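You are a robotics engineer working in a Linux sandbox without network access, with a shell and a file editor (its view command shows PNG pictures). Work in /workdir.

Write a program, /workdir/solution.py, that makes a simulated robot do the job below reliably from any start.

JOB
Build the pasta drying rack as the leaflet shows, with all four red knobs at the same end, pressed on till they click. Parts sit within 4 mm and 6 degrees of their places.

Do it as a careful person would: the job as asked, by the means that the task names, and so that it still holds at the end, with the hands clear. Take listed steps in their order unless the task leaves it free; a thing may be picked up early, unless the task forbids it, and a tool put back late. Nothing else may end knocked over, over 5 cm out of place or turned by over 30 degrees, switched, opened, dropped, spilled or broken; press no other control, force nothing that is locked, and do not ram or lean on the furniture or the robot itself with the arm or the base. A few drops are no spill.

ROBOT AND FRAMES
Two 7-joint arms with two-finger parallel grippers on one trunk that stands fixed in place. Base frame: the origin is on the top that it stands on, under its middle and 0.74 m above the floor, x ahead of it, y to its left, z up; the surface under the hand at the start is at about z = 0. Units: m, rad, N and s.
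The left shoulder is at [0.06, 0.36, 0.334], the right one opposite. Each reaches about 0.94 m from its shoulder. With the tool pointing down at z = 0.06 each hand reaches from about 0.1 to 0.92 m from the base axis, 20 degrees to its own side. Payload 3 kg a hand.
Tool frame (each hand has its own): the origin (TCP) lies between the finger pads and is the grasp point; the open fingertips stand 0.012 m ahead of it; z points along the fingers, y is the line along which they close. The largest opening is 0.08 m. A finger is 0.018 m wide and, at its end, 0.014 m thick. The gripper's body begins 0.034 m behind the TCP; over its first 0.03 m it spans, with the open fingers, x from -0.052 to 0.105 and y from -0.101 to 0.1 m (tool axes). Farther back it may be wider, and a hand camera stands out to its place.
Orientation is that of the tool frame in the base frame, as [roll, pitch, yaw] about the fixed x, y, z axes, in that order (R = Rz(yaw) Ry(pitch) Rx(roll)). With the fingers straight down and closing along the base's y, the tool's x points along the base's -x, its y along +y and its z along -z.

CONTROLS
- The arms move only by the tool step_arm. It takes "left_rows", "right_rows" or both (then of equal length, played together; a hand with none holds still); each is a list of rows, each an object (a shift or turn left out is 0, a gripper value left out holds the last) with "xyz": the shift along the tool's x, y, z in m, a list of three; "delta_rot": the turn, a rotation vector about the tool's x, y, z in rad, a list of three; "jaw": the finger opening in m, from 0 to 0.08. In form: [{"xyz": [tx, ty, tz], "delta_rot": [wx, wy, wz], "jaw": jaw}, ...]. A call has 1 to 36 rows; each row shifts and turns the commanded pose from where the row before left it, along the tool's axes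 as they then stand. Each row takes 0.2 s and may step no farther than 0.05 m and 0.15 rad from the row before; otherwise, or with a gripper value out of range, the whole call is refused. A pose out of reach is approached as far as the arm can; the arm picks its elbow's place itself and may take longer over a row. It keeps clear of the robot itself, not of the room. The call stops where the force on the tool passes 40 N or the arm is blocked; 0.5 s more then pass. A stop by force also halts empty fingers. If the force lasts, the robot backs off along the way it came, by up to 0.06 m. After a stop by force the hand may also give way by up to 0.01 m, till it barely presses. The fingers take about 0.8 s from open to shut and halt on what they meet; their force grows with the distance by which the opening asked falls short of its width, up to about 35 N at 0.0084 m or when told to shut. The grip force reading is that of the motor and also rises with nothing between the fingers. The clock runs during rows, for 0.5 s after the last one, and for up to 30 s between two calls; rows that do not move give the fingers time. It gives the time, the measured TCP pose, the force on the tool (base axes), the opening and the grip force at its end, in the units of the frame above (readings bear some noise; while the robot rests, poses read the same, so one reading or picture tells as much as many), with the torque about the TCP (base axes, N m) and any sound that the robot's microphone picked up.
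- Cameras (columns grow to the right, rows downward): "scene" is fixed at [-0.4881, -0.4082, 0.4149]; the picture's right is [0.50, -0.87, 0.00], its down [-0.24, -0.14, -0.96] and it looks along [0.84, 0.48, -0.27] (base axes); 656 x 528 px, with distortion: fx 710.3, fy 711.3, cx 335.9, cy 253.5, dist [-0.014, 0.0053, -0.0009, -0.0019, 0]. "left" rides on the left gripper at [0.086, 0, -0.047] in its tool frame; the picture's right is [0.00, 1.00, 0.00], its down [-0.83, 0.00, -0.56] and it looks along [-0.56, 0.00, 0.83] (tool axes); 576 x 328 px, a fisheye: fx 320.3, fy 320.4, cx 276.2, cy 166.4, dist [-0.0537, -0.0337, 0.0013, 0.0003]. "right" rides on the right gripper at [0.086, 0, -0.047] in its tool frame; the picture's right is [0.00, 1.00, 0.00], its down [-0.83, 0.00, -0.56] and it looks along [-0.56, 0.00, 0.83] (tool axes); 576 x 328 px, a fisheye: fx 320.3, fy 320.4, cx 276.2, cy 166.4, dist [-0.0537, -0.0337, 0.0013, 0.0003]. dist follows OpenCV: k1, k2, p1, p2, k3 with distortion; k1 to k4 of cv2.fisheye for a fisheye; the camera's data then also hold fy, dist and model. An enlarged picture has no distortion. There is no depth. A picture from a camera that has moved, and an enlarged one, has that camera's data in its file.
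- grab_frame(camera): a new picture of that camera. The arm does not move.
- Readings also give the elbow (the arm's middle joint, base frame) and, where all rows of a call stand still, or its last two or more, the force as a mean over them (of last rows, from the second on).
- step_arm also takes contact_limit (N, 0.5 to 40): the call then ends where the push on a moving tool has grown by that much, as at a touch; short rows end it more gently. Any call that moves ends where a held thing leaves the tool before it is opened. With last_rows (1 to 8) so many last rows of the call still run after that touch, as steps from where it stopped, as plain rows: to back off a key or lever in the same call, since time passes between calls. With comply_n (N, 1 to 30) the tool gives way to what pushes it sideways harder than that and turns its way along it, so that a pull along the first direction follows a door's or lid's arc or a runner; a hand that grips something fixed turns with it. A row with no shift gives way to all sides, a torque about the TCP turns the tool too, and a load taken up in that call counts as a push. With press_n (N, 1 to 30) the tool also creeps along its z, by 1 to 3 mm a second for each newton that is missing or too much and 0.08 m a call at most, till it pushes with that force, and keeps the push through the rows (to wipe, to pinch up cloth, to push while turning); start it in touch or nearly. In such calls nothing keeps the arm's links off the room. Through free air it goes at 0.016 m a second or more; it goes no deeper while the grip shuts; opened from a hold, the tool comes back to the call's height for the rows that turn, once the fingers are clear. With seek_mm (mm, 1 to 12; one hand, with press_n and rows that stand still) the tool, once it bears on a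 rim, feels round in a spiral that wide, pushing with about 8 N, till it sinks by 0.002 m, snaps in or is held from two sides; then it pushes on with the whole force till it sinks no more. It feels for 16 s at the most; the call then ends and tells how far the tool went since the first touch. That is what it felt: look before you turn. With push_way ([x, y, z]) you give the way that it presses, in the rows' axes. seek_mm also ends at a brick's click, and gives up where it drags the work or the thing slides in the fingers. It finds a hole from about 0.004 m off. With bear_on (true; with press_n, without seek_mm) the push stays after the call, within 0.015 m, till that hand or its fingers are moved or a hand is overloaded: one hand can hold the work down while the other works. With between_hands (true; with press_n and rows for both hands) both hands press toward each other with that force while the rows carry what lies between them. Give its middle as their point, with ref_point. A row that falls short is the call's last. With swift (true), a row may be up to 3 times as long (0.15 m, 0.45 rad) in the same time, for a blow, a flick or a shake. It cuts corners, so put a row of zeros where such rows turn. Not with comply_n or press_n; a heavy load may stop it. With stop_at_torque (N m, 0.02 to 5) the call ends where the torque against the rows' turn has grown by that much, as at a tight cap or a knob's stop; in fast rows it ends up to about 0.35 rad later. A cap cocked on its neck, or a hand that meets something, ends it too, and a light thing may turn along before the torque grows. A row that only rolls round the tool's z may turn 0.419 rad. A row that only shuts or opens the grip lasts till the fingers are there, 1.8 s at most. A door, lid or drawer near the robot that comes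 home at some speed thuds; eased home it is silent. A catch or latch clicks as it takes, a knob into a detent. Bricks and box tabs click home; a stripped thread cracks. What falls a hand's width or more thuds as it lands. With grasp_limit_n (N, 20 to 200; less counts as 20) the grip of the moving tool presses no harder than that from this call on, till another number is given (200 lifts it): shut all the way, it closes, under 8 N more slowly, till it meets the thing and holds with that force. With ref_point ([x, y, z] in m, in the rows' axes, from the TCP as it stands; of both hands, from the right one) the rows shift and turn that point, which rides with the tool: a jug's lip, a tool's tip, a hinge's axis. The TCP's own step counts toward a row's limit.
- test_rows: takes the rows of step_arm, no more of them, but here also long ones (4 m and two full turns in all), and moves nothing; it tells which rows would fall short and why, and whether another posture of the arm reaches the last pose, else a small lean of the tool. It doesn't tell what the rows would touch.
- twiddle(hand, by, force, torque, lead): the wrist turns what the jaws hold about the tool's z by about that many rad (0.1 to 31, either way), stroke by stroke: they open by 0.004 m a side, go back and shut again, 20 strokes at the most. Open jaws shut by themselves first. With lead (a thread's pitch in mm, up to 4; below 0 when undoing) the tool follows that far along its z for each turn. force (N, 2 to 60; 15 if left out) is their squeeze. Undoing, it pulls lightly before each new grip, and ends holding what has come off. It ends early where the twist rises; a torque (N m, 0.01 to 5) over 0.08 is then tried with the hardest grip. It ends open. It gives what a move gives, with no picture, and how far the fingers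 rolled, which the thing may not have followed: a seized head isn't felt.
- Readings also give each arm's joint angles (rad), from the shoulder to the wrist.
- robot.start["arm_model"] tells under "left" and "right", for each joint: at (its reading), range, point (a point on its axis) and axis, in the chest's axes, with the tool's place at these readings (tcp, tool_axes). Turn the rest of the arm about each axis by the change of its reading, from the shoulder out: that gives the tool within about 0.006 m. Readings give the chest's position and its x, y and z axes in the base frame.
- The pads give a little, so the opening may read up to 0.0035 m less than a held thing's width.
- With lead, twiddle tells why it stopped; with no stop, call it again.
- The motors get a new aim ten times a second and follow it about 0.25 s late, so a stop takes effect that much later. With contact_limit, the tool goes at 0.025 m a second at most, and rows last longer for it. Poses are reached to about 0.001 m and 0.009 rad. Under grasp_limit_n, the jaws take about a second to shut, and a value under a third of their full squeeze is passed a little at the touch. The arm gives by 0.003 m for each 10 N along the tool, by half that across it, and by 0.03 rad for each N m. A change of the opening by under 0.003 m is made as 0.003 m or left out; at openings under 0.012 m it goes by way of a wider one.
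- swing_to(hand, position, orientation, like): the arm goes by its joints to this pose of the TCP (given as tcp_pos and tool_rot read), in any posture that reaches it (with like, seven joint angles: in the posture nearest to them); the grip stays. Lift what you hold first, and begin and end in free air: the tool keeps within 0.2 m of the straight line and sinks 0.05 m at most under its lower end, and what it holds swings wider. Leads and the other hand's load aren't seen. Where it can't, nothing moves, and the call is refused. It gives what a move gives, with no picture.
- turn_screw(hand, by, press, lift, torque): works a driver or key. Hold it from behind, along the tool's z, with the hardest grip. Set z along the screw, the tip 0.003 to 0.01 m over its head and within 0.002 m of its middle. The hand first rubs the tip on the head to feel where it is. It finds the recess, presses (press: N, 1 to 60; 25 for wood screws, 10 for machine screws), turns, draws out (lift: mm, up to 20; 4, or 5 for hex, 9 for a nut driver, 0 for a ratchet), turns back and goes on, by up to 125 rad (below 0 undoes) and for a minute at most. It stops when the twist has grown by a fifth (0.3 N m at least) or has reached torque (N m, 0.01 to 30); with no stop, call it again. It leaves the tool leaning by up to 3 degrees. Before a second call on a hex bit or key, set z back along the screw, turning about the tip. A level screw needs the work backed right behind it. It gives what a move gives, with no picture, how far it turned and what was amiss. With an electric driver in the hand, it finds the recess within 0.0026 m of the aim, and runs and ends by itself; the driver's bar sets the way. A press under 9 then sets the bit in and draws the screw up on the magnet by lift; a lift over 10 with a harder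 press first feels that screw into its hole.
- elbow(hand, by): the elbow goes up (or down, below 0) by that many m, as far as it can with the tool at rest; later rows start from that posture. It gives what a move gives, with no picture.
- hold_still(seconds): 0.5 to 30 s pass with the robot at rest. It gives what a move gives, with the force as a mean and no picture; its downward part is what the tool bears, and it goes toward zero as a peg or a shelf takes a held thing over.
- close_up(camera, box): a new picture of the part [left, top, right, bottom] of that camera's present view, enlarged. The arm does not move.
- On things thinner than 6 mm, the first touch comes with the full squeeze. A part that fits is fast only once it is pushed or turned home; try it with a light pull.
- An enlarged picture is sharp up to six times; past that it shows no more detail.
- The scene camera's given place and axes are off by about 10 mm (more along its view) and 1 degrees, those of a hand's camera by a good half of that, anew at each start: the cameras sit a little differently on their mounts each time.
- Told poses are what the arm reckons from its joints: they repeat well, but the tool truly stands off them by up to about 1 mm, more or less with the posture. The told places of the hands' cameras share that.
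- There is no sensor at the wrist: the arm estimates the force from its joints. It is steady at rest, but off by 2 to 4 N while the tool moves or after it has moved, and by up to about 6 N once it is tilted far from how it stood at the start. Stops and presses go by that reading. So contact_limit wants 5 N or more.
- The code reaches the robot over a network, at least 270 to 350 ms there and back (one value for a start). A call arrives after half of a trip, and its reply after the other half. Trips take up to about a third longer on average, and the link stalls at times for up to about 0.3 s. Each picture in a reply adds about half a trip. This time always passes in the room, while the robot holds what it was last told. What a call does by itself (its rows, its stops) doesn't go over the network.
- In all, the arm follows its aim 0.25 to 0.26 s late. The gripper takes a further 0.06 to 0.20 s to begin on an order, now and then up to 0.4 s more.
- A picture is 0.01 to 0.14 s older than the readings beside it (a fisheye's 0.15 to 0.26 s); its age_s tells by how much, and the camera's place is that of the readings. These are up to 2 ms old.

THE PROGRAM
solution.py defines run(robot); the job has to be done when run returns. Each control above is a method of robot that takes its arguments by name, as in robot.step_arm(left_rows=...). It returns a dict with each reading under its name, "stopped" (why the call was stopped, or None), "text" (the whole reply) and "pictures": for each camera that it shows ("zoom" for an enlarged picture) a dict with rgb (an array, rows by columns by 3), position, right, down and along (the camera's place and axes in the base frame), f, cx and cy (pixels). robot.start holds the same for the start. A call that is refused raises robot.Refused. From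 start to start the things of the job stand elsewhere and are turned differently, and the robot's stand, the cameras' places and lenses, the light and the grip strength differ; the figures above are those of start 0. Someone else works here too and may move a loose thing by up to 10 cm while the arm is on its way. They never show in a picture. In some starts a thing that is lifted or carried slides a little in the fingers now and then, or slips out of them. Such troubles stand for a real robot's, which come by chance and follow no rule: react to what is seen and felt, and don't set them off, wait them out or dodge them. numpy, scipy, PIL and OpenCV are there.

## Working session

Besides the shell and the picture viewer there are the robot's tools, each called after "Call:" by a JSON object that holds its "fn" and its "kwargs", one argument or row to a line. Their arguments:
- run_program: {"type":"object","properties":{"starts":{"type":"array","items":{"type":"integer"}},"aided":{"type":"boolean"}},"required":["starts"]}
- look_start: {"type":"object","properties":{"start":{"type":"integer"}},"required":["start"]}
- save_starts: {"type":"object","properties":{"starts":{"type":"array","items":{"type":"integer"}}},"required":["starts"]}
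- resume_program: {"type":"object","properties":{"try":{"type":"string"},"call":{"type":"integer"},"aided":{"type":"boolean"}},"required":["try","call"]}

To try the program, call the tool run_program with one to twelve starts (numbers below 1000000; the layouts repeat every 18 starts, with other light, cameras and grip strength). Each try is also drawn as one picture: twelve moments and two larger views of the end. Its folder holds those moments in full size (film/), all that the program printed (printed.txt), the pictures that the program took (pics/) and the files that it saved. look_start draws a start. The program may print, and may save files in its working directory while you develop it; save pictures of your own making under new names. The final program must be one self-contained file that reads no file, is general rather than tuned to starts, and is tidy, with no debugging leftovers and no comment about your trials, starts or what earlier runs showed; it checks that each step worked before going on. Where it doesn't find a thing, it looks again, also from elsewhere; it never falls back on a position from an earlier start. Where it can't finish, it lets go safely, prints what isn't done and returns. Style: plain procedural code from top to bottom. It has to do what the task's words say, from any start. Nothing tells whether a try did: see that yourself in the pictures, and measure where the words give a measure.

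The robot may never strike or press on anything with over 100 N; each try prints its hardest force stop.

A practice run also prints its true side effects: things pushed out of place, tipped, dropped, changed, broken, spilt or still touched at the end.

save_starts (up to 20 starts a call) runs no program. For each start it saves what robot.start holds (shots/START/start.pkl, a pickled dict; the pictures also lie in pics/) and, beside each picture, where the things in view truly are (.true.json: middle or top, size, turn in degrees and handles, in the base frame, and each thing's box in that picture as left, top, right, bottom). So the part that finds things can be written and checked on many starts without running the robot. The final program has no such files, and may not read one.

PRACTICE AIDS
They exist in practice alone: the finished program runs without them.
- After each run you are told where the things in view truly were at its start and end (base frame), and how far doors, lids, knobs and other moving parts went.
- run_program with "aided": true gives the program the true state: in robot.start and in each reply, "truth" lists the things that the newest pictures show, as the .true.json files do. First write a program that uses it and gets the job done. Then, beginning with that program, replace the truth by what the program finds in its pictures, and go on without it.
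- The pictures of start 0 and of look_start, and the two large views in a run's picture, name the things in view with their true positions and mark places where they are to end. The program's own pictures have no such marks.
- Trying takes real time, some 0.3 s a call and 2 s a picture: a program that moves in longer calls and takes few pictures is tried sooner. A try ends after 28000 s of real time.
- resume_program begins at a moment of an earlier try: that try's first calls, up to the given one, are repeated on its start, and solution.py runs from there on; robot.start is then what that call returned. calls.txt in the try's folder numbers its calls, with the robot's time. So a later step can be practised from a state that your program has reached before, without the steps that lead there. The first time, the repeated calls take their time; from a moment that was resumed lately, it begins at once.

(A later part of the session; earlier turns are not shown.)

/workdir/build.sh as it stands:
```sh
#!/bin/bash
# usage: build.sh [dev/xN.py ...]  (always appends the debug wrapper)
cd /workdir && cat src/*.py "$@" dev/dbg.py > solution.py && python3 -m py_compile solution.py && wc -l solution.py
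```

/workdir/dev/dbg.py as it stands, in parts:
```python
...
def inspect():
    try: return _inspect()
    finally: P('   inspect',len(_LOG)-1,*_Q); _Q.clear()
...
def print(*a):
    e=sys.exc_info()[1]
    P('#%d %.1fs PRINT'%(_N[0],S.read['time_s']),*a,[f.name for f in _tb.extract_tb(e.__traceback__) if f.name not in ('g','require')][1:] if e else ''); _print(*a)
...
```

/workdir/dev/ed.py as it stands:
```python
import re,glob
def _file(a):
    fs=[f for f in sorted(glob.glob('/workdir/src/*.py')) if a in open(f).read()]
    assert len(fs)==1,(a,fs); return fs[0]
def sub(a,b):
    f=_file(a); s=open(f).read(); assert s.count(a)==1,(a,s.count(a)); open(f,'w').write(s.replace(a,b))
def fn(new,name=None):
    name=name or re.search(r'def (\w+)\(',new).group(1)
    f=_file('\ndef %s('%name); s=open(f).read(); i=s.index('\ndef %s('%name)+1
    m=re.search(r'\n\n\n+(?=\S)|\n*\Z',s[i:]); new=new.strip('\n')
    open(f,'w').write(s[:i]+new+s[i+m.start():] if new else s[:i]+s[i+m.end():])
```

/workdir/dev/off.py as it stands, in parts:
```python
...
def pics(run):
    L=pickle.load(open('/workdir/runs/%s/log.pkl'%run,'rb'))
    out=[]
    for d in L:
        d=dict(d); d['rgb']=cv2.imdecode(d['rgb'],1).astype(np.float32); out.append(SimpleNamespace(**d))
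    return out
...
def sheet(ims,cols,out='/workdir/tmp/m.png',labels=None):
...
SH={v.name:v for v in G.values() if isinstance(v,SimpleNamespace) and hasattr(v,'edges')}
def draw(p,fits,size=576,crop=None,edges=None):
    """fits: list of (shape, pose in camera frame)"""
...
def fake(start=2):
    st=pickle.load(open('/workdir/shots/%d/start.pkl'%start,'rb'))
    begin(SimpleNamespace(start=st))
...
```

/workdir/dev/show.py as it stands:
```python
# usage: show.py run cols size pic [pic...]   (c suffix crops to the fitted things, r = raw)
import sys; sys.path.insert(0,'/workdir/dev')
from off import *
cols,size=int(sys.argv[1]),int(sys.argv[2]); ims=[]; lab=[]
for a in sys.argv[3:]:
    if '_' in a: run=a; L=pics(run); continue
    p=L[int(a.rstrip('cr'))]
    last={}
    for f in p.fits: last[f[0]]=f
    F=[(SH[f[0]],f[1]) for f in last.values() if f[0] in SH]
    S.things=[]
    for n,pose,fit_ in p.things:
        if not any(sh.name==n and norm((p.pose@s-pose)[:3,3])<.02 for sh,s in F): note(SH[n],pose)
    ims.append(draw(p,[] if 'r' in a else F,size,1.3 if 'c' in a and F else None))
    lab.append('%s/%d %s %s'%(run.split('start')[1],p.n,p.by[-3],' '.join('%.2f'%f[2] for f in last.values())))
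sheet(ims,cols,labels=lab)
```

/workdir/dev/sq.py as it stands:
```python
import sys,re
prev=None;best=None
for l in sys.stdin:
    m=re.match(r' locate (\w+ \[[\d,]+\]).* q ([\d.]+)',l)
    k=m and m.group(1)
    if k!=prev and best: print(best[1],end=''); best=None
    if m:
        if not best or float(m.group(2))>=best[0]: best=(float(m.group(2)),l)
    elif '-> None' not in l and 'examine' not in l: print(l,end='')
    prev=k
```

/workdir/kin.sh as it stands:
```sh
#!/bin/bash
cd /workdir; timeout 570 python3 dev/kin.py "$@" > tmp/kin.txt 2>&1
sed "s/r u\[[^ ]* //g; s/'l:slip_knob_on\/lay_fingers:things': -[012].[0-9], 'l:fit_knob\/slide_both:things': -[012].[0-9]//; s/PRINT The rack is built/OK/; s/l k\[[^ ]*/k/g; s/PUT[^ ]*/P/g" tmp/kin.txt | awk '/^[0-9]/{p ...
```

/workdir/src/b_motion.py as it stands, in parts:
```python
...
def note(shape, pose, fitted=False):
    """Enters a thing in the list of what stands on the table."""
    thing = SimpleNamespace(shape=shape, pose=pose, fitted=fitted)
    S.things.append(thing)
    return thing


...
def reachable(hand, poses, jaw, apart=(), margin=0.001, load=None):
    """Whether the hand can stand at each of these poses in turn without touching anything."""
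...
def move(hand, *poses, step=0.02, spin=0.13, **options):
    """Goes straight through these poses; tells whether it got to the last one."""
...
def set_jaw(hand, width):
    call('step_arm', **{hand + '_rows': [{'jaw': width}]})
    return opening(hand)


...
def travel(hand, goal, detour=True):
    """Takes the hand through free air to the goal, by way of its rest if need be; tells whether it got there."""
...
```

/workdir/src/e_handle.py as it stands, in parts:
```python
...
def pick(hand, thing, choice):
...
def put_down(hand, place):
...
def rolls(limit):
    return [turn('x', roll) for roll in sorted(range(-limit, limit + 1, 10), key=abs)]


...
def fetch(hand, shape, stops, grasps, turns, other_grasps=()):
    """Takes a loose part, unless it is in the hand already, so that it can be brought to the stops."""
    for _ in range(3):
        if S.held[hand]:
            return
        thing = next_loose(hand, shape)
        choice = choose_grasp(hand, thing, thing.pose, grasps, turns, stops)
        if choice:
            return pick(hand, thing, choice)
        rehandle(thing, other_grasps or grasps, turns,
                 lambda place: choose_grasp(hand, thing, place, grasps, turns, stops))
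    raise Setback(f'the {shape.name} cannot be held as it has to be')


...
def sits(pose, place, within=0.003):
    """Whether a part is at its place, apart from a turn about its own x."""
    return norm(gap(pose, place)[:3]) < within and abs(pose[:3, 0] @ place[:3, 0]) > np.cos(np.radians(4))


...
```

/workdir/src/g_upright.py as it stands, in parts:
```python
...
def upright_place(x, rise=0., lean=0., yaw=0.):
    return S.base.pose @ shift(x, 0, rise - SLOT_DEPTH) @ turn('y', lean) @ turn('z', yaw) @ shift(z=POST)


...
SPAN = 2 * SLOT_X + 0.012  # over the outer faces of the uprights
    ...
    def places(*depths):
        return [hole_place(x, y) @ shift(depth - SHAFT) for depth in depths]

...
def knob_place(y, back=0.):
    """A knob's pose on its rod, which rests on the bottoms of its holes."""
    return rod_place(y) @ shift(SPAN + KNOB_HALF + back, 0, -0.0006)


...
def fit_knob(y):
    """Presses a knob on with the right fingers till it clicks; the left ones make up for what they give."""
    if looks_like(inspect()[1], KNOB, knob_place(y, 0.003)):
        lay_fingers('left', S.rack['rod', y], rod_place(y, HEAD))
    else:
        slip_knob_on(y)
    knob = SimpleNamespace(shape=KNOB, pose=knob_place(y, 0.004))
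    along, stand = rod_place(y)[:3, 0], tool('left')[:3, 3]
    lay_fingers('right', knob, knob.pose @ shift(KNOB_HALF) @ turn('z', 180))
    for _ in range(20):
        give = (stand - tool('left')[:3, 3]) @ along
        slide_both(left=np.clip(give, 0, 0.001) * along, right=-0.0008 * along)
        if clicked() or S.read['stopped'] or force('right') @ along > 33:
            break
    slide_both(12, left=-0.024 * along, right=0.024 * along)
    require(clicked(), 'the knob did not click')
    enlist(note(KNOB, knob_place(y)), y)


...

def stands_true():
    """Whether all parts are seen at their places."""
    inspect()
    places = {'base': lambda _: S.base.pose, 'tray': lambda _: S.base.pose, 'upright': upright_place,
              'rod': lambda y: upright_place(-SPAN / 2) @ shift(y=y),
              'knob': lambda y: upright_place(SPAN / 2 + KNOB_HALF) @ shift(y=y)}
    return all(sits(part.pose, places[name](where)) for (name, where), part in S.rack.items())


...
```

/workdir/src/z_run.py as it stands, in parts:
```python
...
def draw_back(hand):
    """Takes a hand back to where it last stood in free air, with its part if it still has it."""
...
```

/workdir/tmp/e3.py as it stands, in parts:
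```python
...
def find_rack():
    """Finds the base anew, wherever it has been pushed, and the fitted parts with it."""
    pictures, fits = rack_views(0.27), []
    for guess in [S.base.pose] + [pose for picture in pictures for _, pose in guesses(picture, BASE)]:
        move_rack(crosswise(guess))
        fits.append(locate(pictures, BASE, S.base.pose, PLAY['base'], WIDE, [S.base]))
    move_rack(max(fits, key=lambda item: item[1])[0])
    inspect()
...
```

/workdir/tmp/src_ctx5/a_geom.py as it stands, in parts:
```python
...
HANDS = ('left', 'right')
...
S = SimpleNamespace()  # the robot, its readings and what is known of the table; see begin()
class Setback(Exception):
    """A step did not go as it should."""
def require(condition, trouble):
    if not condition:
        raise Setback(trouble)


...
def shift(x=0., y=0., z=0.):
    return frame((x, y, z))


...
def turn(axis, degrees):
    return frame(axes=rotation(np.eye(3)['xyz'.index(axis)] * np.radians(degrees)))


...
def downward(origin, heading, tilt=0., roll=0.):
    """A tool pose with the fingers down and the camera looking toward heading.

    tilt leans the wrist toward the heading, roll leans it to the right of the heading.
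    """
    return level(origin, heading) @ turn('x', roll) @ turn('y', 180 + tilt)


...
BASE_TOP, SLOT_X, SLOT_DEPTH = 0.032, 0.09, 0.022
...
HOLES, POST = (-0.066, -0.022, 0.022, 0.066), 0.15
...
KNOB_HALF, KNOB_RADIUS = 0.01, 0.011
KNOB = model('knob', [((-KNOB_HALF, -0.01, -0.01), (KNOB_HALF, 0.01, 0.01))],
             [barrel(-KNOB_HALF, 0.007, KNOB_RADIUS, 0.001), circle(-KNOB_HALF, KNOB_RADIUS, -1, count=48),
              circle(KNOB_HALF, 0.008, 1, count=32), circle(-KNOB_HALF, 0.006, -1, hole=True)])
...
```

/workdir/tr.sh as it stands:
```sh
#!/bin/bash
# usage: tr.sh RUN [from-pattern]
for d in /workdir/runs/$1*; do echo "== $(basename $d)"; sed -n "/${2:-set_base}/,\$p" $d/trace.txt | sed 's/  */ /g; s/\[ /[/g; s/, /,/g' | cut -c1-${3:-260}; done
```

```bash
cd /workdir && ./tr.sh 026_start37 'true_up' 330 | python3 dev/sq.py | sed 's/,1[23][0-9]\.[0-9]\]/]/g' | head -30; cat > tmp/all.py <<'EOF'
import sys; sys.path.insert(0,'dev')
from off import *
L=pics(sys.argv[1]); fake(1); ims=[]
for n in sys.argv[2:]:
    p=L[int(n)]; S.things=[]
    F=[(SH[f[0]],f[1]) for f in p.fits]
    for nm,pose,ft in p.things:
        if nm=='leaflet': note(SH[nm],pose)
    for sh,s in F: note(sh,p.pose@s)
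    ims.append(draw(p,F,760))
sheet(ims,2,labels=sys.argv[2:])
EOF
python3 tmp/all.py 026_start37 3 4
```

```text
== 026_start37
#662 1261.9s > true_up []
 inspect 1 b[370.1,148.9,32.1]0.69 u[-86.7,-0.6]0.74 u[89.0,-0.6]0.74 r[-96.0,-67.4]0.84 r[-96.8,-22.4]0.81 r[-97.4,20.7]0.76 r[-98.2,65.5]0.82 k[107.9,-66.6]0.83 k[107.3,-23.6]0.77 k[106.7,21.3]0.74 k[105.8,65.3]0.82
 #669 1276.2s stands_true -> False
 locate upright [2] T[369.2,60.4,160.4][0.1,-0.3,-89.6] d [-0.5 -0.5 -0. -0.1 -0. 0.6] q 0.95
 inspect 4 b[370.0,149.1,31.9]0.66 u[-90.4,-0.5]0.71 u[90.4,0.1]0.77 r[-96.8,-67.2]0.83 r[-96.6,-22.5]0.79 r[-93.4,20.5]0.73 r[-96.5,65.3]0.79 k[107.4,-65.8]0.89 k[107.5,-22.9]0.77 k[107.4,22.1]0.78 k[107.4,66.2]0.82
 #684 1310.8s stands_true -> False
#684 1310.8s PRINT Setback: the rack does not stand true. ['true_up']
#686 1317.5s > find_rack []
 inspect 8 b[370.1,149.0,31.9]0.74 u[-90.4,-0.7]0.72 u[90.4,0.1]0.68 r[-96.5,-67.5]0.79 r[-96.3,-22.8]0.77 r[-88.5,20.6]0.73 r[-111.6,65.3]0.61 k[107.7,-65.7]0.88 k[107.6,-22.8]0.81 k[107.5,22.1]0.81 k[107.5,66.2]0.76
#698 1347.6s > true_up []
 inspect 10 b[370.0,149.2,32.2]0.75 u[-90.3,-0.6]0.72 u[90.4,0.1]0.69 r[-96.6,-67.4]0.78 r[-96.3,-22.7]0.77 r[-88.5,20.7]0.75 r[-97.9,65.3]0.72 k[107.7,-65.7]0.90 k[107.6,-22.9]0.81 k[107.5,22.0]0.84 k[107.5,66.1]0.80
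 #704 1365.5s stands_true -> False
 locate upright [11] T[370.0,59.0,160.5][0.1,0.1,-89.8] d [-0.2 -0.2 -0. -0.1 -0. 0.5] q 0.94
 inspect 13 b[370.1,148.8,31.6]0.74 u[-90.8,-0.4]0.72 u[90.2,-0.1]0.69 r[-97.0,-67.3]0.77 r[-96.9,-22.5]0.79 r[-88.7,21.0]0.74 r[-112.2,65.7]0.66 k[107.5,-66.0]0.84 k[107.4,-23.2]0.82 k[107.3,21.7]0.82 k[107.3,65.8]0.79
 #719 1397.8s stands_true -> False
#719 1397.8s PRINT Setback: the rack does not stand true. ['true_up']
#721 1404.8s > find_rack []
 inspect 17 b[369.8,149.2,31.9]0.83 u[-90.3,-1.0]0.77 u[90.2,-0.2]0.81 r[-96.6,-67.3]0.74 r[-96.5,-22.8]0.69 r[-96.6,20.3]0.84 r[-96.6,65.2]0.82 k[106.6,-66.5]0.78 k[106.8,-23.4]0.78 k[107.0,21.6]0.79 k[106.9,65.6]0.86
#733 1434.8s > true_up []
 inspect 19 b[370.2,149.2,32.0]0.85 u[-90.5,-0.5]0.80 u[90.3,-0.1]0.81 r[-96.6,-67.0]0.76 r[-96.6,-22.5]0.68 r[-96.6,20.6]0.83 r[-96.6,65.5]0.81 k[106.7,-66.4]0.77 k[107.0,-23.3]0.80 k[107.1,21.7]0.82 k[107.0,65.7]0.88
 #739 1452.5s stands_true -> True
#739 1452.5s PRINT The rack is built. 
real 192 cpu 47 pics 20
```

View /workdir/tmp/m.png

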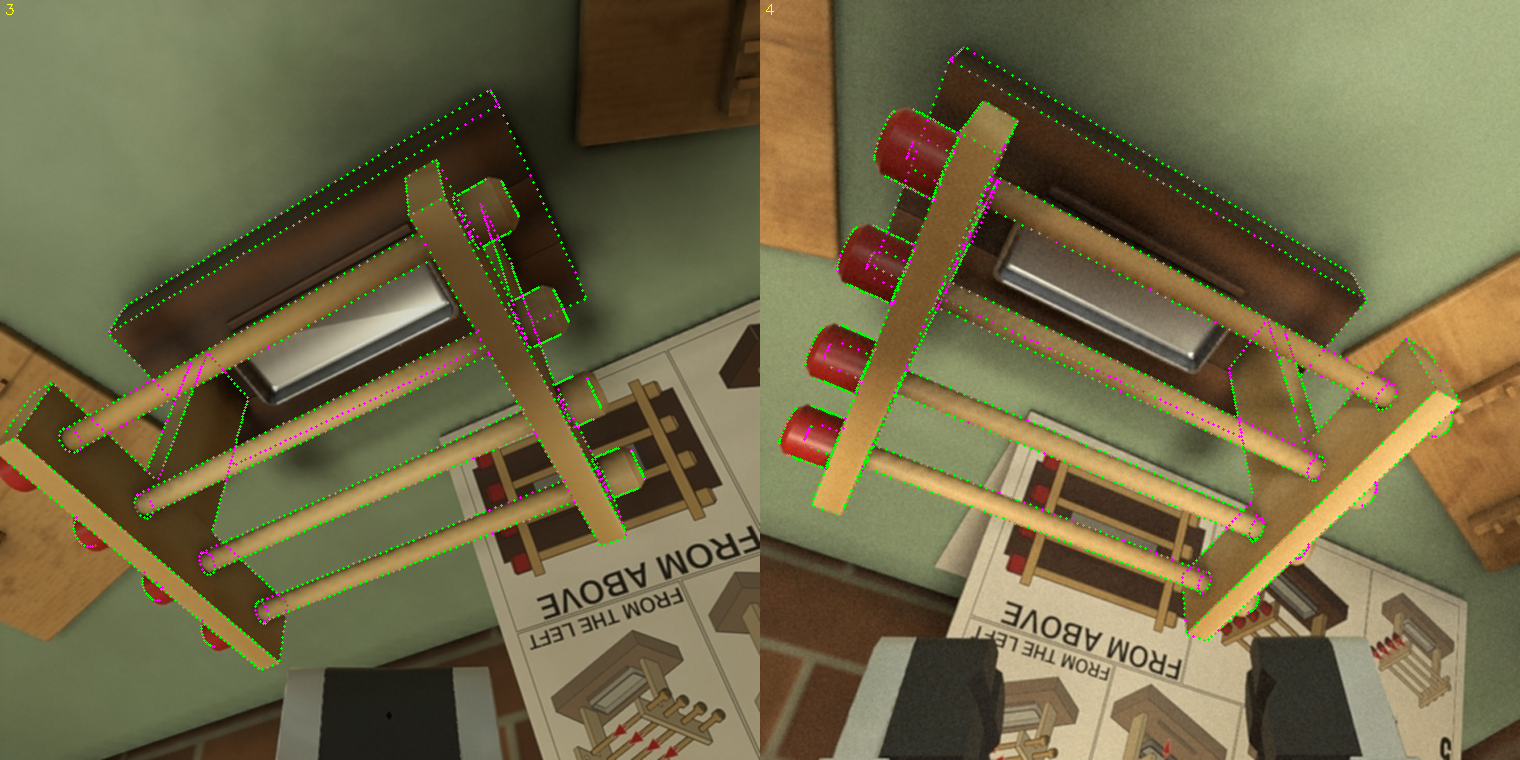

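```bash
cd /workdir && cat > tmp/e4.py <<'EOF'
import sys; sys.path.insert(0,'dev')
from ed import *
fn('''
def lay_fingers(hand, rod, end):
    """Lays the side of the shut fingers against an end of the rod, whose x points into the rack."""
    set_jaw(hand, 0)
    start = end @ shift(-0.028)
    for tilt, spin in product((0, 20, 40), rolls(50)):
        touch = spin @ downward((0, 0, 0), 0, -tilt) @ shift(0.009, 0, -0.009 if tilt else -0.003)
        if reachable(hand, [start @ touch, end @ touch], 0, [rod]) and travel(hand, start @ touch):
            require(move(hand, end @ touch, step=0.004, contact_limit=10), f'the {hand} fingers met something')
            return
    raise Setback(f'the {hand} hand does not get to the end of the rod')
''')
sub('''    knob = SimpleNamespace(shape=KNOB, pose=knob_place(y, 0.004))
''','')
sub("lay_fingers('right', knob, knob.pose @ shift(KNOB_HALF) @ turn('z', 180))","lay_fingers('right', S.rack['rod', y], knob_place(y, KNOB_HALF + 0.004) @ turn('z', 180))")
fn('''
def stands_true():
    """Whether the uprights and the knobs, and with them the rods, are seen at their places."""
    inspect()
    return (all(sits(S.rack['upright', x].pose, upright_place(x)) for x in (-SLOT_X, SLOT_X))
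            and all(sits(S.rack['knob', y].pose, upright_place(SPAN / 2 + KNOB_HALF) @ shift(y=y)) for y in HOLES))
''')
fn('''
def put_back(hand):
    if S.held[hand]:
        put_down(hand, S.held[hand].source @ S.held[hand].pose)


def attempt(step, *arguments, tries=9):
    """Does a step. After a setback it draws back, looks at the rack and begins anew, now and then with a new grip."""
    for count in range(tries):
        try:
            if count % 3 == 2:
                for hand in HANDS:
                    put_back(hand)
            if count and S.rack:
                find_rack()
            return step(*arguments)
        except Setback as trouble:
            print(f'Setback: {trouble}.')
            S.in_vain += 1
            for hand in HANDS:
                draw_back(hand)
    raise Setback(f'{tries} tries have failed')
''','attempt')
sub('''            if S.held[hand]:
                put_down(hand, S.held[hand].source @ S.held[hand].pose)
            require(park''','''            put_back(hand)
            require(park''')
sub("if count % 3 == 2:","if count % 4 == 3:")
EOF
python3 tmp/e4.py && ./kin.sh 3 14 && ./build.sh
```

```text
3: 72s 563 calls base [370.  40. -90.] {}   r t[0,0,0][0,0,180] l r[0,-15,0][20,0,0] l r[0,-15,0][10,0,0] l r[12,29,-174] r r[0,0,0][-10,0,0] P l r[0,0,0] k P K k P K k P K k P K OK.
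14: 56s 445 calls base [370. 135. -85.] {'r:go/travel:other': -2.6, }   r t[0,0,0][0,0,180] l r[0,-15,0][30,0,0] l r[0,-15,0][20,0,0] l r[12,29,-174] l r[0,45,180] K K K K OK.
1673 solution.py
```

Call:
{"fn": "run_program", "kwargs": {
  "starts": [36,38,39,40,42,43,44,45,46],
  "aided": true
}}

```text
start 36: the program ran to its end; ended at 1398 s after 692 calls; force stops 0; side effects: none; picture: runs/027_start36/film.png
truly, at the start (base frame, m): pasta rack base middle [0.238, 0.144, 0.019], turned 61.0 degrees; flour tray middle [0.372, -0.082, 0.018], turned 171.0 degrees; rack upright middle [0.278, -0.21, 0.094], turned -90.0 degrees; rack upright middle [0.278, -0.275, 0.094], turned -90.0 degrees; drying rod middle [0.196, 0.512, 0.027], turned -178.0 degrees; drying rod middle [0.246, 0.514, 0.027], turned -178.0 degrees; drying rod middle [0.297, 0.515, 0.027], turned -178.0 degrees; drying rod middle [0.346, 0.517, 0.027], turned 2.0 degrees; rod knob middle [0.193, -0.065, 0.021], turned 0.0 degrees; rod knob middle [0.193, -0.125, 0.021], turned 0.0 degrees; rod knob middle [0.253, -0.065, 0.021], turned 0.0 degrees; rod knob middle [0.253, -0.125, 0.021], turned 0.0 degrees; pasta rack leaflet middle [0.547, 0.341, 0.133], turned -95.0 degrees; rod board middle [0.271, 0.514, 0.014], turned -88.0 degrees; upright board middle [0.278, -0.165, 0.015], turned -90.0 degrees
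truly, at the end (base frame, m): pasta rack base middle [0.35, 0.125, 0.019], turned 90.0 degrees; flour tray middle [0.349, 0.124, 0.04], turned 90.0 degrees; rack upright middle [0.35, 0.214, 0.094], turned 90.0 degrees; rack upright middle [0.349, 0.035, 0.094], turned 90.0 degrees; drying rod middle [0.416, 0.126, 0.159], turned 180.0 degrees; drying rod middle [0.372, 0.126, 0.159], turned 180.0 degrees; drying rod middle [0.327, 0.128, 0.159], turned 180.0 degrees; drying rod middle [0.284, 0.126, 0.159], turned -180.0 degrees; rod knob middle [0.327, 0.019, 0.159], turned 0.0 degrees; rod knob middle [0.415, 0.017, 0.159], turned 0.0 degrees; rod knob middle [0.284, 0.017, 0.159], turned 0.0 degrees; rod knob middle [0.371, 0.017, 0.159], turned 0.0 degrees; pasta rack leaflet middle [0.547, 0.341, 0.133], turned -95.0 degrees; gingham napkin middle [0.276, -0.468, 0.021], its own corners [[0.241, -0.417, 0.0], [0.187, -0.488, 0.0], [0.387, -0.566, 0.0], [0.347, -0.399, 0.0]], 32% lying open; rod board middle [0.271, 0.514, 0.014], turned -88.0 degrees
Setback: the fingers missed the base.
The rack is built.

start 38: the program ran to its end; ended at 1219 s after 563 calls; force stops 0; side effects: none; picture: runs/027_start38/film.png
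truly, at the start (base frame, m): pasta rack base middle [0.237, -0.005, 0.019], turned 51.0 degrees; flour tray middle [0.393, -0.261, 0.018], turned -94.0 degrees; rack upright middle [0.315, -0.362, 0.094], turned -94.0 degrees; rack upright middle [0.31, -0.427, 0.094], turned -94.0 degrees; drying rod middle [0.242, 0.364, 0.027], turned 168.0 degrees; drying rod middle [0.291, 0.354, 0.027], turned 168.0 degrees; drying rod middle [0.34, 0.343, 0.027], turned 168.0 degrees; drying rod middle [0.389, 0.332, 0.027], turned -12.0 degrees; rod knob middle [0.242, -0.211, 0.021], turned -5.0 degrees; rod knob middle [0.237, -0.271, 0.021], turned -5.0 degrees; rod knob middle [0.301, -0.216, 0.021], turned -5.0 degrees; rod knob middle [0.297, -0.276, 0.021], turned -5.0 degrees; pasta rack leaflet middle [0.582, 0.263, 0.133], turned -88.0 degrees; rod board middle [0.315, 0.348, 0.014], turned -102.0 degrees
truly, at the end (base frame, m): pasta rack base middle [0.37, 0.034, 0.019], turned 90.0 degrees; flour tray middle [0.371, 0.034, 0.04], turned -90.0 degrees; rack upright middle [0.37, -0.058, 0.094], turned -90.0 degrees; rack upright middle [0.37, 0.122, 0.094], turned -90.0 degrees; drying rod middle [0.435, 0.035, 0.16], turned 180.0 degrees; drying rod middle [0.392, 0.04, 0.16], turned 180.0 degrees; drying rod middle [0.348, 0.047, 0.16], turned -180.0 degrees; drying rod middle [0.305, 0.055, 0.149], turned 148.0 degrees; rod knob middle [0.242, -0.211, 0.021], turned -4.0 degrees; rod knob middle [0.237, -0.271, 0.021], turned -4.0 degrees; rod knob middle [0.301, -0.216, 0.021], turned -5.0 degrees; rod knob middle [0.297, -0.276, 0.021], turned -4.0 degrees; gingham napkin middle [0.326, -0.618, 0.021], its own corners [[0.291, -0.567, 0.0], [0.237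, -0.638, 0.0], [0.437, -0.716, 0.0], [0.397, -0.549, 0.0]], 32% lying open; rod board middle [0.315, 0.348, 0.014], turned -102.0 degrees; upright board middle [0.319, -0.318, 0.015], turned -94.0 degrees; pasta rack leaflet middle [0.582, 0.263, 0.133], turned -88.0 degrees
Setback: the tray has been moved.
Setback: the rod is not where it was.
Setback: the rod is not where it was.
Setback: the rod is not where it was.
Setback: the rod is not where it was.
Setback: the rod is not where it was.
Setback: the rod is not where it was.
Setback: the rod is not where it was.
Setback: the rod is not where it was.
Setback: the rod is not where it was.
Giving up, as 9 tries have failed. Not done: knob 1, knob 2, knob 3, knob 4, truing up.

start 39: the program ran to its end; ended at 2067 s after 873 calls; force stops 0; side effects: none; picture: runs/027_start39/film.png
truly, at the start (base frame, m): pasta rack base middle [0.229, -0.007, 0.019], turned -105.0 degrees; flour tray middle [0.403, -0.28, 0.018], turned 160.0 degrees; rack upright middle [0.304, -0.363, 0.094], turned -89.0 degrees; rack upright middle [0.305, -0.428, 0.094], turned -89.0 degrees; drying rod middle [0.257, 0.328, 0.027], turned -173.0 degrees; drying rod middle [0.307, 0.334, 0.027], turned -173.0 degrees; drying rod middle [0.357, 0.341, 0.027], turned -173.0 degrees; drying rod middle [0.406, 0.347, 0.027], turned 7.0 degrees; rod knob middle [0.216, -0.22, 0.021], turned 1.0 degrees; rod knob middle [0.217, -0.28, 0.021], turned 1.0 degrees; rod knob middle [0.276, -0.218, 0.021], turned 1.0 degrees; rod knob middle [0.277, -0.278, 0.021], turned 1.0 degrees; pasta rack leaflet middle [0.606, 0.233, 0.133], turned -89.0 degrees; upright board middle [0.303, -0.318, 0.015], turned -89.0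 degrees
truly, at the end (base frame, m): pasta rack base middle [0.37, 0.041, 0.019], turned -90.0 degrees; flour tray middle [0.37, 0.04, 0.04], turned 90.0 degrees; rack upright middle [0.37, -0.049, 0.094], turned 90.0 degrees; rack upright middle [0.37, 0.128, 0.094], turned 90.0 degrees; drying rod middle [0.436, 0.042, 0.159], turned 180.0 degrees; drying rod middle [0.392, 0.049, 0.159], turned -180.0 degrees; drying rod middle [0.347, 0.042, 0.159], turned 180.0 degrees; drying rod middle [0.303, 0.043, 0.159], turned 180.0 degrees; rod knob middle [0.294, 0.024, 0.011], turned -7.0 degrees; rod knob middle [0.217, -0.28, 0.021], turned 1.0 degrees; rod knob middle [0.303, -0.066, 0.159], turned 0.0 degrees; rod knob middle [0.347, -0.067, 0.159], turned 0.0 degrees; gingham napkin middle [0.326, -0.618, 0.021], its own corners [[0.291, -0.567, 0.0], [0.237, -0.638, 0.0], [0.436, -0.716, 0.0], [0.397, -0.549, 0.0]], 32% lying open; rod board middle [0.332, 0.338, 0.014], turned -83.0 degrees; upright board middle [0.303, -0.318, 0.015], turned -89.0 degrees; pasta rack leaflet middle [0.606, 0.233, 0.133], turned -89.0 degrees
Setback: the knob slipped out of the fingers.
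Setback: the knob lies where it cannot be taken.
Setback: the knob lies where it cannot be taken.
Setback: the knob lies where it cannot be taken.
Setback: the knob lies where it cannot be taken.
Setback: the knob lies where it cannot be taken.
Setback: the knob lies where it cannot be taken.
Setback: the knob lies where it cannot be taken.
Setback: the knob lies where it cannot be taken.
Giving up, as 9 tries have failed. Not done: knob 3, knob 4, truing up.

start 40: the program ran to its end; ended at 1431 s after 684 calls; force stops 0; side effects: none; picture: runs/027_start40/film.png
truly, at the start (base frame, m): pasta rack base middle [0.256, 0.103, 0.019], turned 174.0 degrees; flour tray middle [0.424, -0.093, 0.018], turned -141.0 degrees; rack upright middle [0.342, -0.242, 0.094], turned -86.0 degrees; rack upright middle [0.347, -0.307, 0.094], turned -86.0 degrees; drying rod middle [0.229, 0.418, 0.027], turned -178.0 degrees; drying rod middle [0.28, 0.419, 0.027], turned -178.0 degrees; drying rod middle [0.33, 0.42, 0.027], turned -178.0 degrees; drying rod middle [0.38, 0.422, 0.027], turned 1.0 degrees; rod knob middle [0.246, -0.104, 0.021], turned 4.0 degrees; rod knob middle [0.251, -0.163, 0.021], turned 4.0 degrees; rod knob middle [0.306, -0.099, 0.021], turned 4.0 degrees; rod knob middle [0.311, -0.159, 0.021], turned 4.0 degrees; pasta rack leaflet middle [0.543, 0.317, 0.133], turned -90.0 degrees; upright board middle [0.339, -0.197, 0.015], turned -86.0 degrees
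truly, at the end (base frame, m): pasta rack base middle [0.349, 0.108, 0.019], turned 90.0 degrees; flour tray middle [0.35, 0.108, 0.04], turned 90.0 degrees; rack upright middle [0.349, 0.197, 0.094], turned 90.0 degrees; rack upright middle [0.349, 0.018, 0.094], turned 90.0 degrees; drying rod middle [0.415, 0.109, 0.159], turned -180.0 degrees; drying rod middle [0.371, 0.109, 0.159], turned -180.0 degrees; drying rod middle [0.327, 0.11, 0.159], turned 180.0 degrees; drying rod middle [0.283, 0.108, 0.159], turned -180.0 degrees; rod knob middle [0.372, 0.0, 0.159], turned 1.0 degrees; rod knob middle [0.416, 0.0, 0.159], turned 0.0 degrees; rod knob middle [0.283, -0.001, 0.159], turned 1.0 degrees; rod knob middle [0.327, 0.0, 0.159], turned 0.0 degrees; gingham napkin middle [0.326, -0.518, 0.021], its own corners [[0.291, -0.467, 0.0], [0.237, -0.538, 0.0], [0.437, -0.616, 0.0], [0.397, -0.449, 0.0]], 32% lying open; pasta rack leaflet middle [0.543, 0.317, 0.133], turned -90.0 degrees; rod board middle [0.305, 0.42, 0.014], turned -89.0 degrees
Setback: the tray slipped out of the fingers.
The rack is built.

start 42: the program ran to its end; ended at 1578 s after 714 calls; force stops 0; side effects: none; picture: runs/027_start42/film.png
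truly, at the start (base frame, m): pasta rack base middle [0.243, 0.104, 0.019], turned 42.0 degrees; flour tray middle [0.418, -0.16, 0.018], turned -132.0 degrees; rack upright middle [0.354, -0.252, 0.094], turned -78.0 degrees; rack upright middle [0.367, -0.316, 0.094], turned -78.0 degrees; drying rod middle [0.227, 0.412, 0.027], turned -168.0 degrees; drying rod middle [0.277, 0.423, 0.027], turned -168.0 degrees; drying rod middle [0.326, 0.433, 0.027], turned -168.0 degrees; drying rod middle [0.374, 0.444, 0.027], turned 12.0 degrees; rod knob middle [0.241, -0.127, 0.021], turned 12.0 degrees; rod knob middle [0.253, -0.186, 0.021], turned 12.0 degrees; rod knob middle [0.3, -0.115, 0.021], turned 12.0 degrees; rod knob middle [0.312, -0.174, 0.021], turned 12.0 degrees; pasta rack leaflet middle [0.579, 0.339, 0.133], turned -86.0 degrees; upright board middle [0.345, -0.208, 0.015], turned -78.0 degrees; rod board middle [0.301, 0.428, 0.014], turned -78.0 degrees
truly, at the end (base frame, m): pasta rack base middle [0.371, 0.114, 0.019], turned 90.0 degrees; flour tray middle [0.371, 0.113, 0.04], turned -90.0 degrees; rack upright middle [0.37, 0.204, 0.094], turned 90.0 degrees; rack upright middle [0.371, 0.024, 0.094], turned 90.0 degrees; drying rod middle [0.437, 0.115, 0.159], turned -179.0 degrees; drying rod middle [0.392, 0.123, 0.159], turned -180.0 degrees; drying rod middle [0.348, 0.125, 0.159], turned -179.0 degrees; drying rod middle [0.305, 0.114, 0.159], turned -179.0 degrees; rod knob middle [0.241, -0.127, 0.021], turned 12.0 degrees; rod knob middle [0.253, -0.186, 0.021], turned 12.0 degrees; rod knob middle [0.306, 0.005, 0.159], turned 1.0 degrees; rod knob middle [0.326, -0.224, 0.021], turned 22.0 degrees; gingham napkin middle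 [0.326, -0.518, 0.021], its own corners [[0.291, -0.467, 0.0], [0.237, -0.538, 0.0], [0.436, -0.616, 0.0], [0.397, -0.449, 0.0]], 32% lying open; pasta rack leaflet middle [0.579, 0.339, 0.133], turned -86.0 degrees; rod board middle [0.301, 0.428, 0.014], turned -78.0 degrees
Setback: the knob has been moved.
Setback: the fingers met something over the knob.
Setback: the fingers met something over the knob.
Setback: the fingers met something over the knob.
Setback: the fingers met something over the knob.
Setback: the fingers met something over the knob.
Setback: the fingers met something over the knob.
Setback: the fingers met something over the knob.
Setback: the fingers met something over the knob.
Giving up, as 9 tries have failed. Not done: knob 2, knob 3, knob 4, truing up.

start 43: the program ran to its end; ended at 1511 s after 743 calls; force stops 0; side effects: none; picture: runs/027_start43/film.png
truly, at the start (base frame, m): pasta rack base middle [0.258, 0.034, 0.019], turned 0.0 degrees; flour tray middle [0.433, -0.143, 0.018], turned 45.0 degrees; rack upright middle [0.321, -0.25, 0.094], turned -93.0 degrees; rack upright middle [0.318, -0.315, 0.094], turned -93.0 degrees; drying rod middle [0.242, 0.335, 0.027], turned -178.0 degrees; drying rod middle [0.292, 0.337, 0.027], turned -178.0 degrees; drying rod middle [0.343, 0.339, 0.027], turned -178.0 degrees; drying rod middle [0.392, 0.34, 0.027], turned 2.0 degrees; rod knob middle [0.243, -0.101, 0.021], turned -3.0 degrees; rod knob middle [0.24, -0.161, 0.021], turned -3.0 degrees; rod knob middle [0.303, -0.104, 0.021], turned -3.0 degrees; rod knob middle [0.3, -0.164, 0.021], turned -3.0 degrees; pasta rack leaflet middle [0.567, 0.323, 0.133], turned -84.0 degrees; upright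 board middle [0.323, -0.205, 0.015], turned -93.0 degrees; rod board middle [0.317, 0.338, 0.014], turned -88.0 degrees
truly, at the end (base frame, m): pasta rack base middle [0.34, 0.07, 0.019], turned -94.0 degrees; flour tray middle [0.339, 0.069, 0.04], turned 86.0 degrees; rack upright middle [0.346, 0.159, 0.094], turned -94.0 degrees; rack upright middle [0.334, -0.019, 0.094], turned -94.0 degrees; drying rod middle [0.362, 0.071, 0.159], turned -4.0 degrees; drying rod middle [0.318, 0.073, 0.159], turned -4.0 degrees; drying rod middle [0.405, 0.067, 0.159], turned 176.0 degrees; drying rod middle [0.274, 0.077, 0.159], turned 176.0 degrees; rod knob middle [0.311, -0.036, 0.159], turned -4.0 degrees; rod knob middle [0.398, -0.042, 0.159], turned -4.0 degrees; rod knob middle [0.266, -0.032, 0.159], turned -4.0 degrees; rod knob middle [0.355, -0.038, 0.159], turned -4.0 degrees; gingham napkin middle [0.326, -0.518, 0.021], its own corners [[0.291, -0.467, 0.0], [0.237, -0.538, 0.0], [0.436, -0.616, 0.0], [0.397, -0.449, 0.0]], 32% lying open; rod board middle [0.363, 0.355, 0.014], turned -34.0 degrees; pasta rack leaflet middle [0.634, 0.372, 0.133], turned -90.0 degrees
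Setback: the base has been moved.
Setback: the base did not follow the hand.
The rack is built.

start 44: the program ran to its end; ended at 1731 s after 837 calls; force stops 0; side effects: none; picture: runs/027_start44/film.png
truly, at the start (base frame, m): pasta rack base middle [0.291, 0.128, 0.019], turned 93.0 degrees; flour tray middle [0.43, -0.101, 0.018], turned -125.0 degrees; rack upright middle [0.328, -0.21, 0.094], turned -90.0 degrees; rack upright middle [0.328, -0.275, 0.094], turned -90.0 degrees; drying rod middle [0.24, 0.502, 0.027], turned 175.0 degrees; drying rod middle [0.29, 0.497, 0.027], turned 175.0 degrees; drying rod middle [0.341, 0.492, 0.027], turned 175.0 degrees; drying rod middle [0.39, 0.488, 0.027], turned -5.0 degrees; rod knob middle [0.243, -0.065, 0.021], turned 0.0 degrees; rod knob middle [0.243, -0.125, 0.021], turned 0.0 degrees; rod knob middle [0.303, -0.065, 0.021], turned 0.0 degrees; rod knob middle [0.303, -0.125, 0.021], turned 0.0 degrees; pasta rack leaflet middle [0.581, 0.362, 0.133], turned -82.0 degrees; rod board middle [0.315, 0.495, 0.014], turned -95.0 degrees; upright board middle [0.328, -0.165, 0.015], turned -90.0 degrees
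truly, at the end (base frame, m): pasta rack base middle [0.37, 0.135, 0.019], turned 90.0 degrees; flour tray middle [0.369, 0.135, 0.04], turned -90.0 degrees; rack upright middle [0.371, 0.225, 0.094], turned 90.0 degrees; rack upright middle [0.37, 0.046, 0.094], turned 90.0 degrees; drying rod middle [0.437, 0.137, 0.159], turned 180.0 degrees; drying rod middle [0.392, 0.137, 0.159], turned -180.0 degrees; drying rod middle [0.349, 0.137, 0.159], turned 180.0 degrees; drying rod middle [0.304, 0.137, 0.159], turned 180.0 degrees; rod knob middle [0.349, 0.028, 0.159], turned 0.0 degrees; rod knob middle [0.437, 0.028, 0.159], turned 0.0 degrees; rod knob middle [0.304, 0.028, 0.159], turned 0.0 degrees; rod knob middle [0.393, 0.028, 0.159], turned 0.0 degrees; gingham napkin middle [0.326, -0.468, 0.021], its own corners [[0.291, -0.417, 0.0], [0.237, -0.488, 0.0], [0.437, -0.566, 0.0], [0.397, -0.399, 0.0]], 32% lying open; pasta rack leaflet middle [0.581, 0.362, 0.133], turned -82.0 degrees; rod board middle [0.315, 0.495, 0.014], turned -95.0 degrees
Setback: the rack does not stand true.
Setback: the base is not where it was.
Setback: the rack does not stand true.
Setback: the rack does not stand true.
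Setback: the rack does not stand true.
Setback: the rack does not stand true.
The rack is built.

start 45: the program ran to its end; ended at 1317 s after 676 calls; force stops 0; side effects: none; picture: runs/027_start45/film.png
truly, at the start (base frame, m): pasta rack base middle [0.191, 0.157, 0.019], turned -166.0 degrees; flour tray middle [0.404, -0.114, 0.018], turned 83.0 degrees; rack upright middle [0.332, -0.206, 0.094], turned -107.0 degrees; rack upright middle [0.314, -0.268, 0.094], turned -107.0 degrees; drying rod middle [0.251, 0.443, 0.027], turned 170.0 degrees; drying rod middle [0.301, 0.435, 0.027], turned 170.0 degrees; drying rod middle [0.351, 0.426, 0.027], turned 170.0 degrees; drying rod middle [0.4, 0.418, 0.027], turned -10.0 degrees; rod knob middle [0.292, -0.043, 0.021], turned -17.0 degrees; rod knob middle [0.275, -0.1, 0.021], turned -17.0 degrees; rod knob middle [0.35, -0.06, 0.021], turned -17.0 degrees; rod knob middle [0.333, -0.117, 0.021], turned -17.0 degrees; pasta rack leaflet middle [0.574, 0.363, 0.133], turned -91.0 degrees; rod board middle [0.325, 0.43, 0.014], turned -100.0 degrees; upright board middle [0.345, -0.163, 0.015], turned -107.0 degrees
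truly, at the end (base frame, m): pasta rack base middle [0.371, 0.14, 0.019], turned -90.0 degrees; flour tray middle [0.371, 0.14, 0.04], turned 90.0 degrees; rack upright middle [0.371, 0.231, 0.094], turned -90.0 degrees; rack upright middle [0.372, 0.051, 0.094], turned -89.0 degrees; drying rod middle [0.437, 0.142, 0.159], turned -180.0 degrees; drying rod middle [0.393, 0.143, 0.159], turned -180.0 degrees; drying rod middle [0.349, 0.143, 0.159], turned -179.0 degrees; drying rod middle [0.305, 0.141, 0.159], turned -179.0 degrees; rod knob middle [0.35, 0.034, 0.159], turned 1.0 degrees; rod knob middle [0.438, 0.033, 0.159], turned 0.0 degrees; rod knob middle [0.306, 0.032, 0.159], turned 1.0 degrees; rod knob middle [0.394, 0.034, 0.159], turned 1.0 degrees; gingham napkin middle [0.326, -0.468, 0.021], its own corners [[0.291, -0.417, 0.0], [0.237, -0.488, 0.0], [0.437, -0.566, 0.0], [0.397, -0.399, 0.0]], 32% lying open; pasta rack leaflet middle [0.574, 0.363, 0.133], turned -91.0 degrees; rod board middle [0.325, 0.43, 0.014], turned -100.0 degrees
Setback: the upright missed its slot.
Setback: the knob does not go over the rod.
The rack is built.

start 46: the program ran to its end; ended at 1318 s after 660 calls; force stops 1, the hardest at 40 N; side effects: none; picture: runs/027_start46/film.png
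truly, at the start (base frame, m): pasta rack base middle [0.136, 0.159, 0.019], turned 180.0 degrees; flour tray middle [0.354, -0.048, 0.018], turned -121.0 degrees; rack upright middle [0.271, -0.214, 0.094], turned -89.0 degrees; rack upright middle [0.272, -0.279, 0.094], turned -89.0 degrees; drying rod middle [0.194, 0.472, 0.027], turned -175.0 degrees; drying rod middle [0.244, 0.477, 0.027], turned -175.0 degrees; drying rod middle [0.295, 0.481, 0.027], turned -175.0 degrees; drying rod middle [0.344, 0.485, 0.027], turned 5.0 degrees; rod knob middle [0.183, -0.071, 0.021], turned 1.0 degrees; rod knob middle [0.184, -0.131, 0.021], turned 1.0 degrees; rod knob middle [0.243, -0.07, 0.021], turned 1.0 degrees; rod knob middle [0.244, -0.13, 0.021], turned 1.0 degrees; pasta rack leaflet middle [0.553, 0.433, 0.133], turned -90.0 degrees; rod board middle [0.269, 0.479, 0.014], turned -85.0 degrees; upright board middle [0.27, -0.169, 0.015], turned -89.0 degrees
truly, at the end (base frame, m): pasta rack base middle [0.36, 0.176, 0.019], turned -90.0 degrees; flour tray middle [0.36, 0.175, 0.04], turned -90.0 degrees; rack upright middle [0.359, 0.266, 0.094], turned 90.0 degrees; rack upright middle [0.36, 0.086, 0.094], turned 91.0 degrees; drying rod middle [0.425, 0.178, 0.159], turned -180.0 degrees; drying rod middle [0.382, 0.178, 0.159], turned -180.0 degrees; drying rod middle [0.338, 0.178, 0.159], turned -180.0 degrees; drying rod middle [0.294, 0.177, 0.159], turned -179.0 degrees; rod knob middle [0.339, 0.069, 0.159], turned 0.0 degrees; rod knob middle [0.426, 0.069, 0.159], turned 0.0 degrees; rod knob middle [0.295, 0.068, 0.159], turned 1.0 degrees; rod knob middle [0.382, 0.069, 0.159], turned 0.0 degrees; pasta rack leaflet middle [0.553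, 0.433, 0.133], turned -90.0 degrees; gingham napkin middle [0.276, -0.468, 0.021], its own corners [[0.241, -0.417, 0.0], [0.187, -0.488, 0.0], [0.387, -0.566, 0.0], [0.347, -0.399, 0.0]], 32% lying open; rod board middle [0.269, 0.479, 0.014], turned -85.0 degrees
The rack is built.
```

```bash
cd /workdir && cat > t <<'EOF'
#!/bin/bash
# usage: t RUN FROM N [width]
./tr.sh "$1" "$2" ${4:-200} | python3 dev/sq.py | sed 's/\(> pick.\{100\}\).*/\1/; s/\(> lay_fingers.\{7\}\).*/\1/; s/,1[23][0-9]\.[0-9]\]0/]0/g' | grep -v CHECKPOINT | head -$3
EOF
chmod +x t; ./t 027_start43 set_base 22 260; ./t 027_start36 set_base 9; grep -h '^real' runs/027*/trace.txt | tr '\n' ' '; python3 dev/show.py 4 380 027_start43 9r 12r 15r 16r 18r 19r 22r 23r
```

```text
== 027_start43
#32 40.0s > set_base []
 locate base [14,15] T[257.6,33.7,32.2][-0.1,-0.0,0.4] d [0. -0.1 -0.7 2.4 1.2 0.4] q 0.97
 locate base [17] T[257.7,30.9,32.0][-0.1,-0.0,0.9] d [0.1 -2.7 -0.3 -0.1 -0.1 9.5] q 0.48
#41 89.7s PRINT Setback: the base has been moved. ['set_base','close_on']
#43 92.4s > set_base []
 locate base [18,19] T[329.8,31.9,32.2][-0.2,0.1,0.9] d [0. -0. 0. 0. 0. -0.1] q 1.00
 locate base [21] T[329.6,31.8,32.0][-0.2,0.1,0.9] d [-0.2 -0.1 -0.1 0.1 0.7 -0.2] q 1.00
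 #57 129.3s step_arm r F[-27.4 -13.6 9.9] M[-0.04,0.14,2.55] p[360.9,69.3,48.3] w79.1
 #57 129.3s move [right,T[370.0,70.0,45.3][180.0,0.0,-90.0]] -> False
 #58 130.9s step_arm r F[-14.3 -3.1 2.8] M[0.02,0.32,2.13] p[365.8,71.0,47.1] w80.3
 #59 132.8s move [right,T[360.9,69.3,108.3][179.4,-0.6,-84.6]] -> False
#59 132.8s PRINT Setback: the base did not follow the hand. ['set_base']
#61 134.9s > set_base []
 locate base [22,23] T[364.7,68.0,32.2][0.0,0.1,119.7] d [0. 0.1 -0.5 -0.9 -1.1 0.3] q 0.97
 locate base [25] T[364.8,67.6,32.0][0.0,-0.0,119.6] d [-0.4 0.1 -0.2 0. -1.5 -1.3] q 0.98
#89 189.3s > fit_upright [-0.09]
 locate upright [32,33] T[323.5,-252.5,160.2][0.1,0.2,-93.8] d [0. -0. 0.1 0. 1.3 -0. ] q 0.98
#94 200.6s > pick [right,uprightT[323.5,-252.5,160.2][0.1,0.2,-93.8],[T[0.0,0.0,4.0][-180.0,-10.0,-90.0],0.012,0.034,
 locate upright [34] T[323.3,-252.3,160.2][0.1,0.2,-93.7] d [-0.1 -0.2 -0. -0.1 -0. 1.5] q 0.99
 locate base [35,36] T[339.6,69.7,32.2][-0.0,-0.1,-94.0] d [-0.2 0. 0. 0. -0.4 0.2] q 0.67
 best upright [35,36] T[346.6,159.7,207.5][0.0,-0.3,-94.0] d [-0.3 0.1 0.5 -2.6 -5.8 -1.2] q 0.96
== 027_start36
#32 43.2s > set_base []
 locate base [14,15] T[237.6,143.8,32.0][-0.0,0.2,60.8] d [0. 0. -0. -0.2 -0.1 0.1] q 0.99
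 locate base [17] T[237.4,144.2,31.9][-0.0,0.1,60.8] d [0.2 0.4 -0.1 -0. -1.3 -0.3] q 1.00
#44 95.0s PRINT Setback: the fingers missed the base. ['set_base','close_on']
#47 100.3s > set_base []
 locate base [18,19] T[281.0,158.2,32.0][-0.1,0.3,60.0] d [0.1 0. 0.2 0.4 0.5 0.1] q 0.99
 locate base [21] T[281.0,158.5,31.9][-0.1,0.2,60.0] d [0.3 0.2 -0.1 0.1 -2.1 -0.5] q 1.00
#75 152.1s > fit_upright [-0.09]
real 2052 cpu 168 pics 142 real 1668 cpu 190 pics 140 real 2807 cpu 571 pics 213 real 2043 cpu 191 pics 143 real 2050 cpu 235 pics 186 real 2178 cpu 183 pics 150 real 2356 cpu 242 pics 181 real 2028 cpu 175 pics 141 real 1965 cpu 152 pics 133 
```

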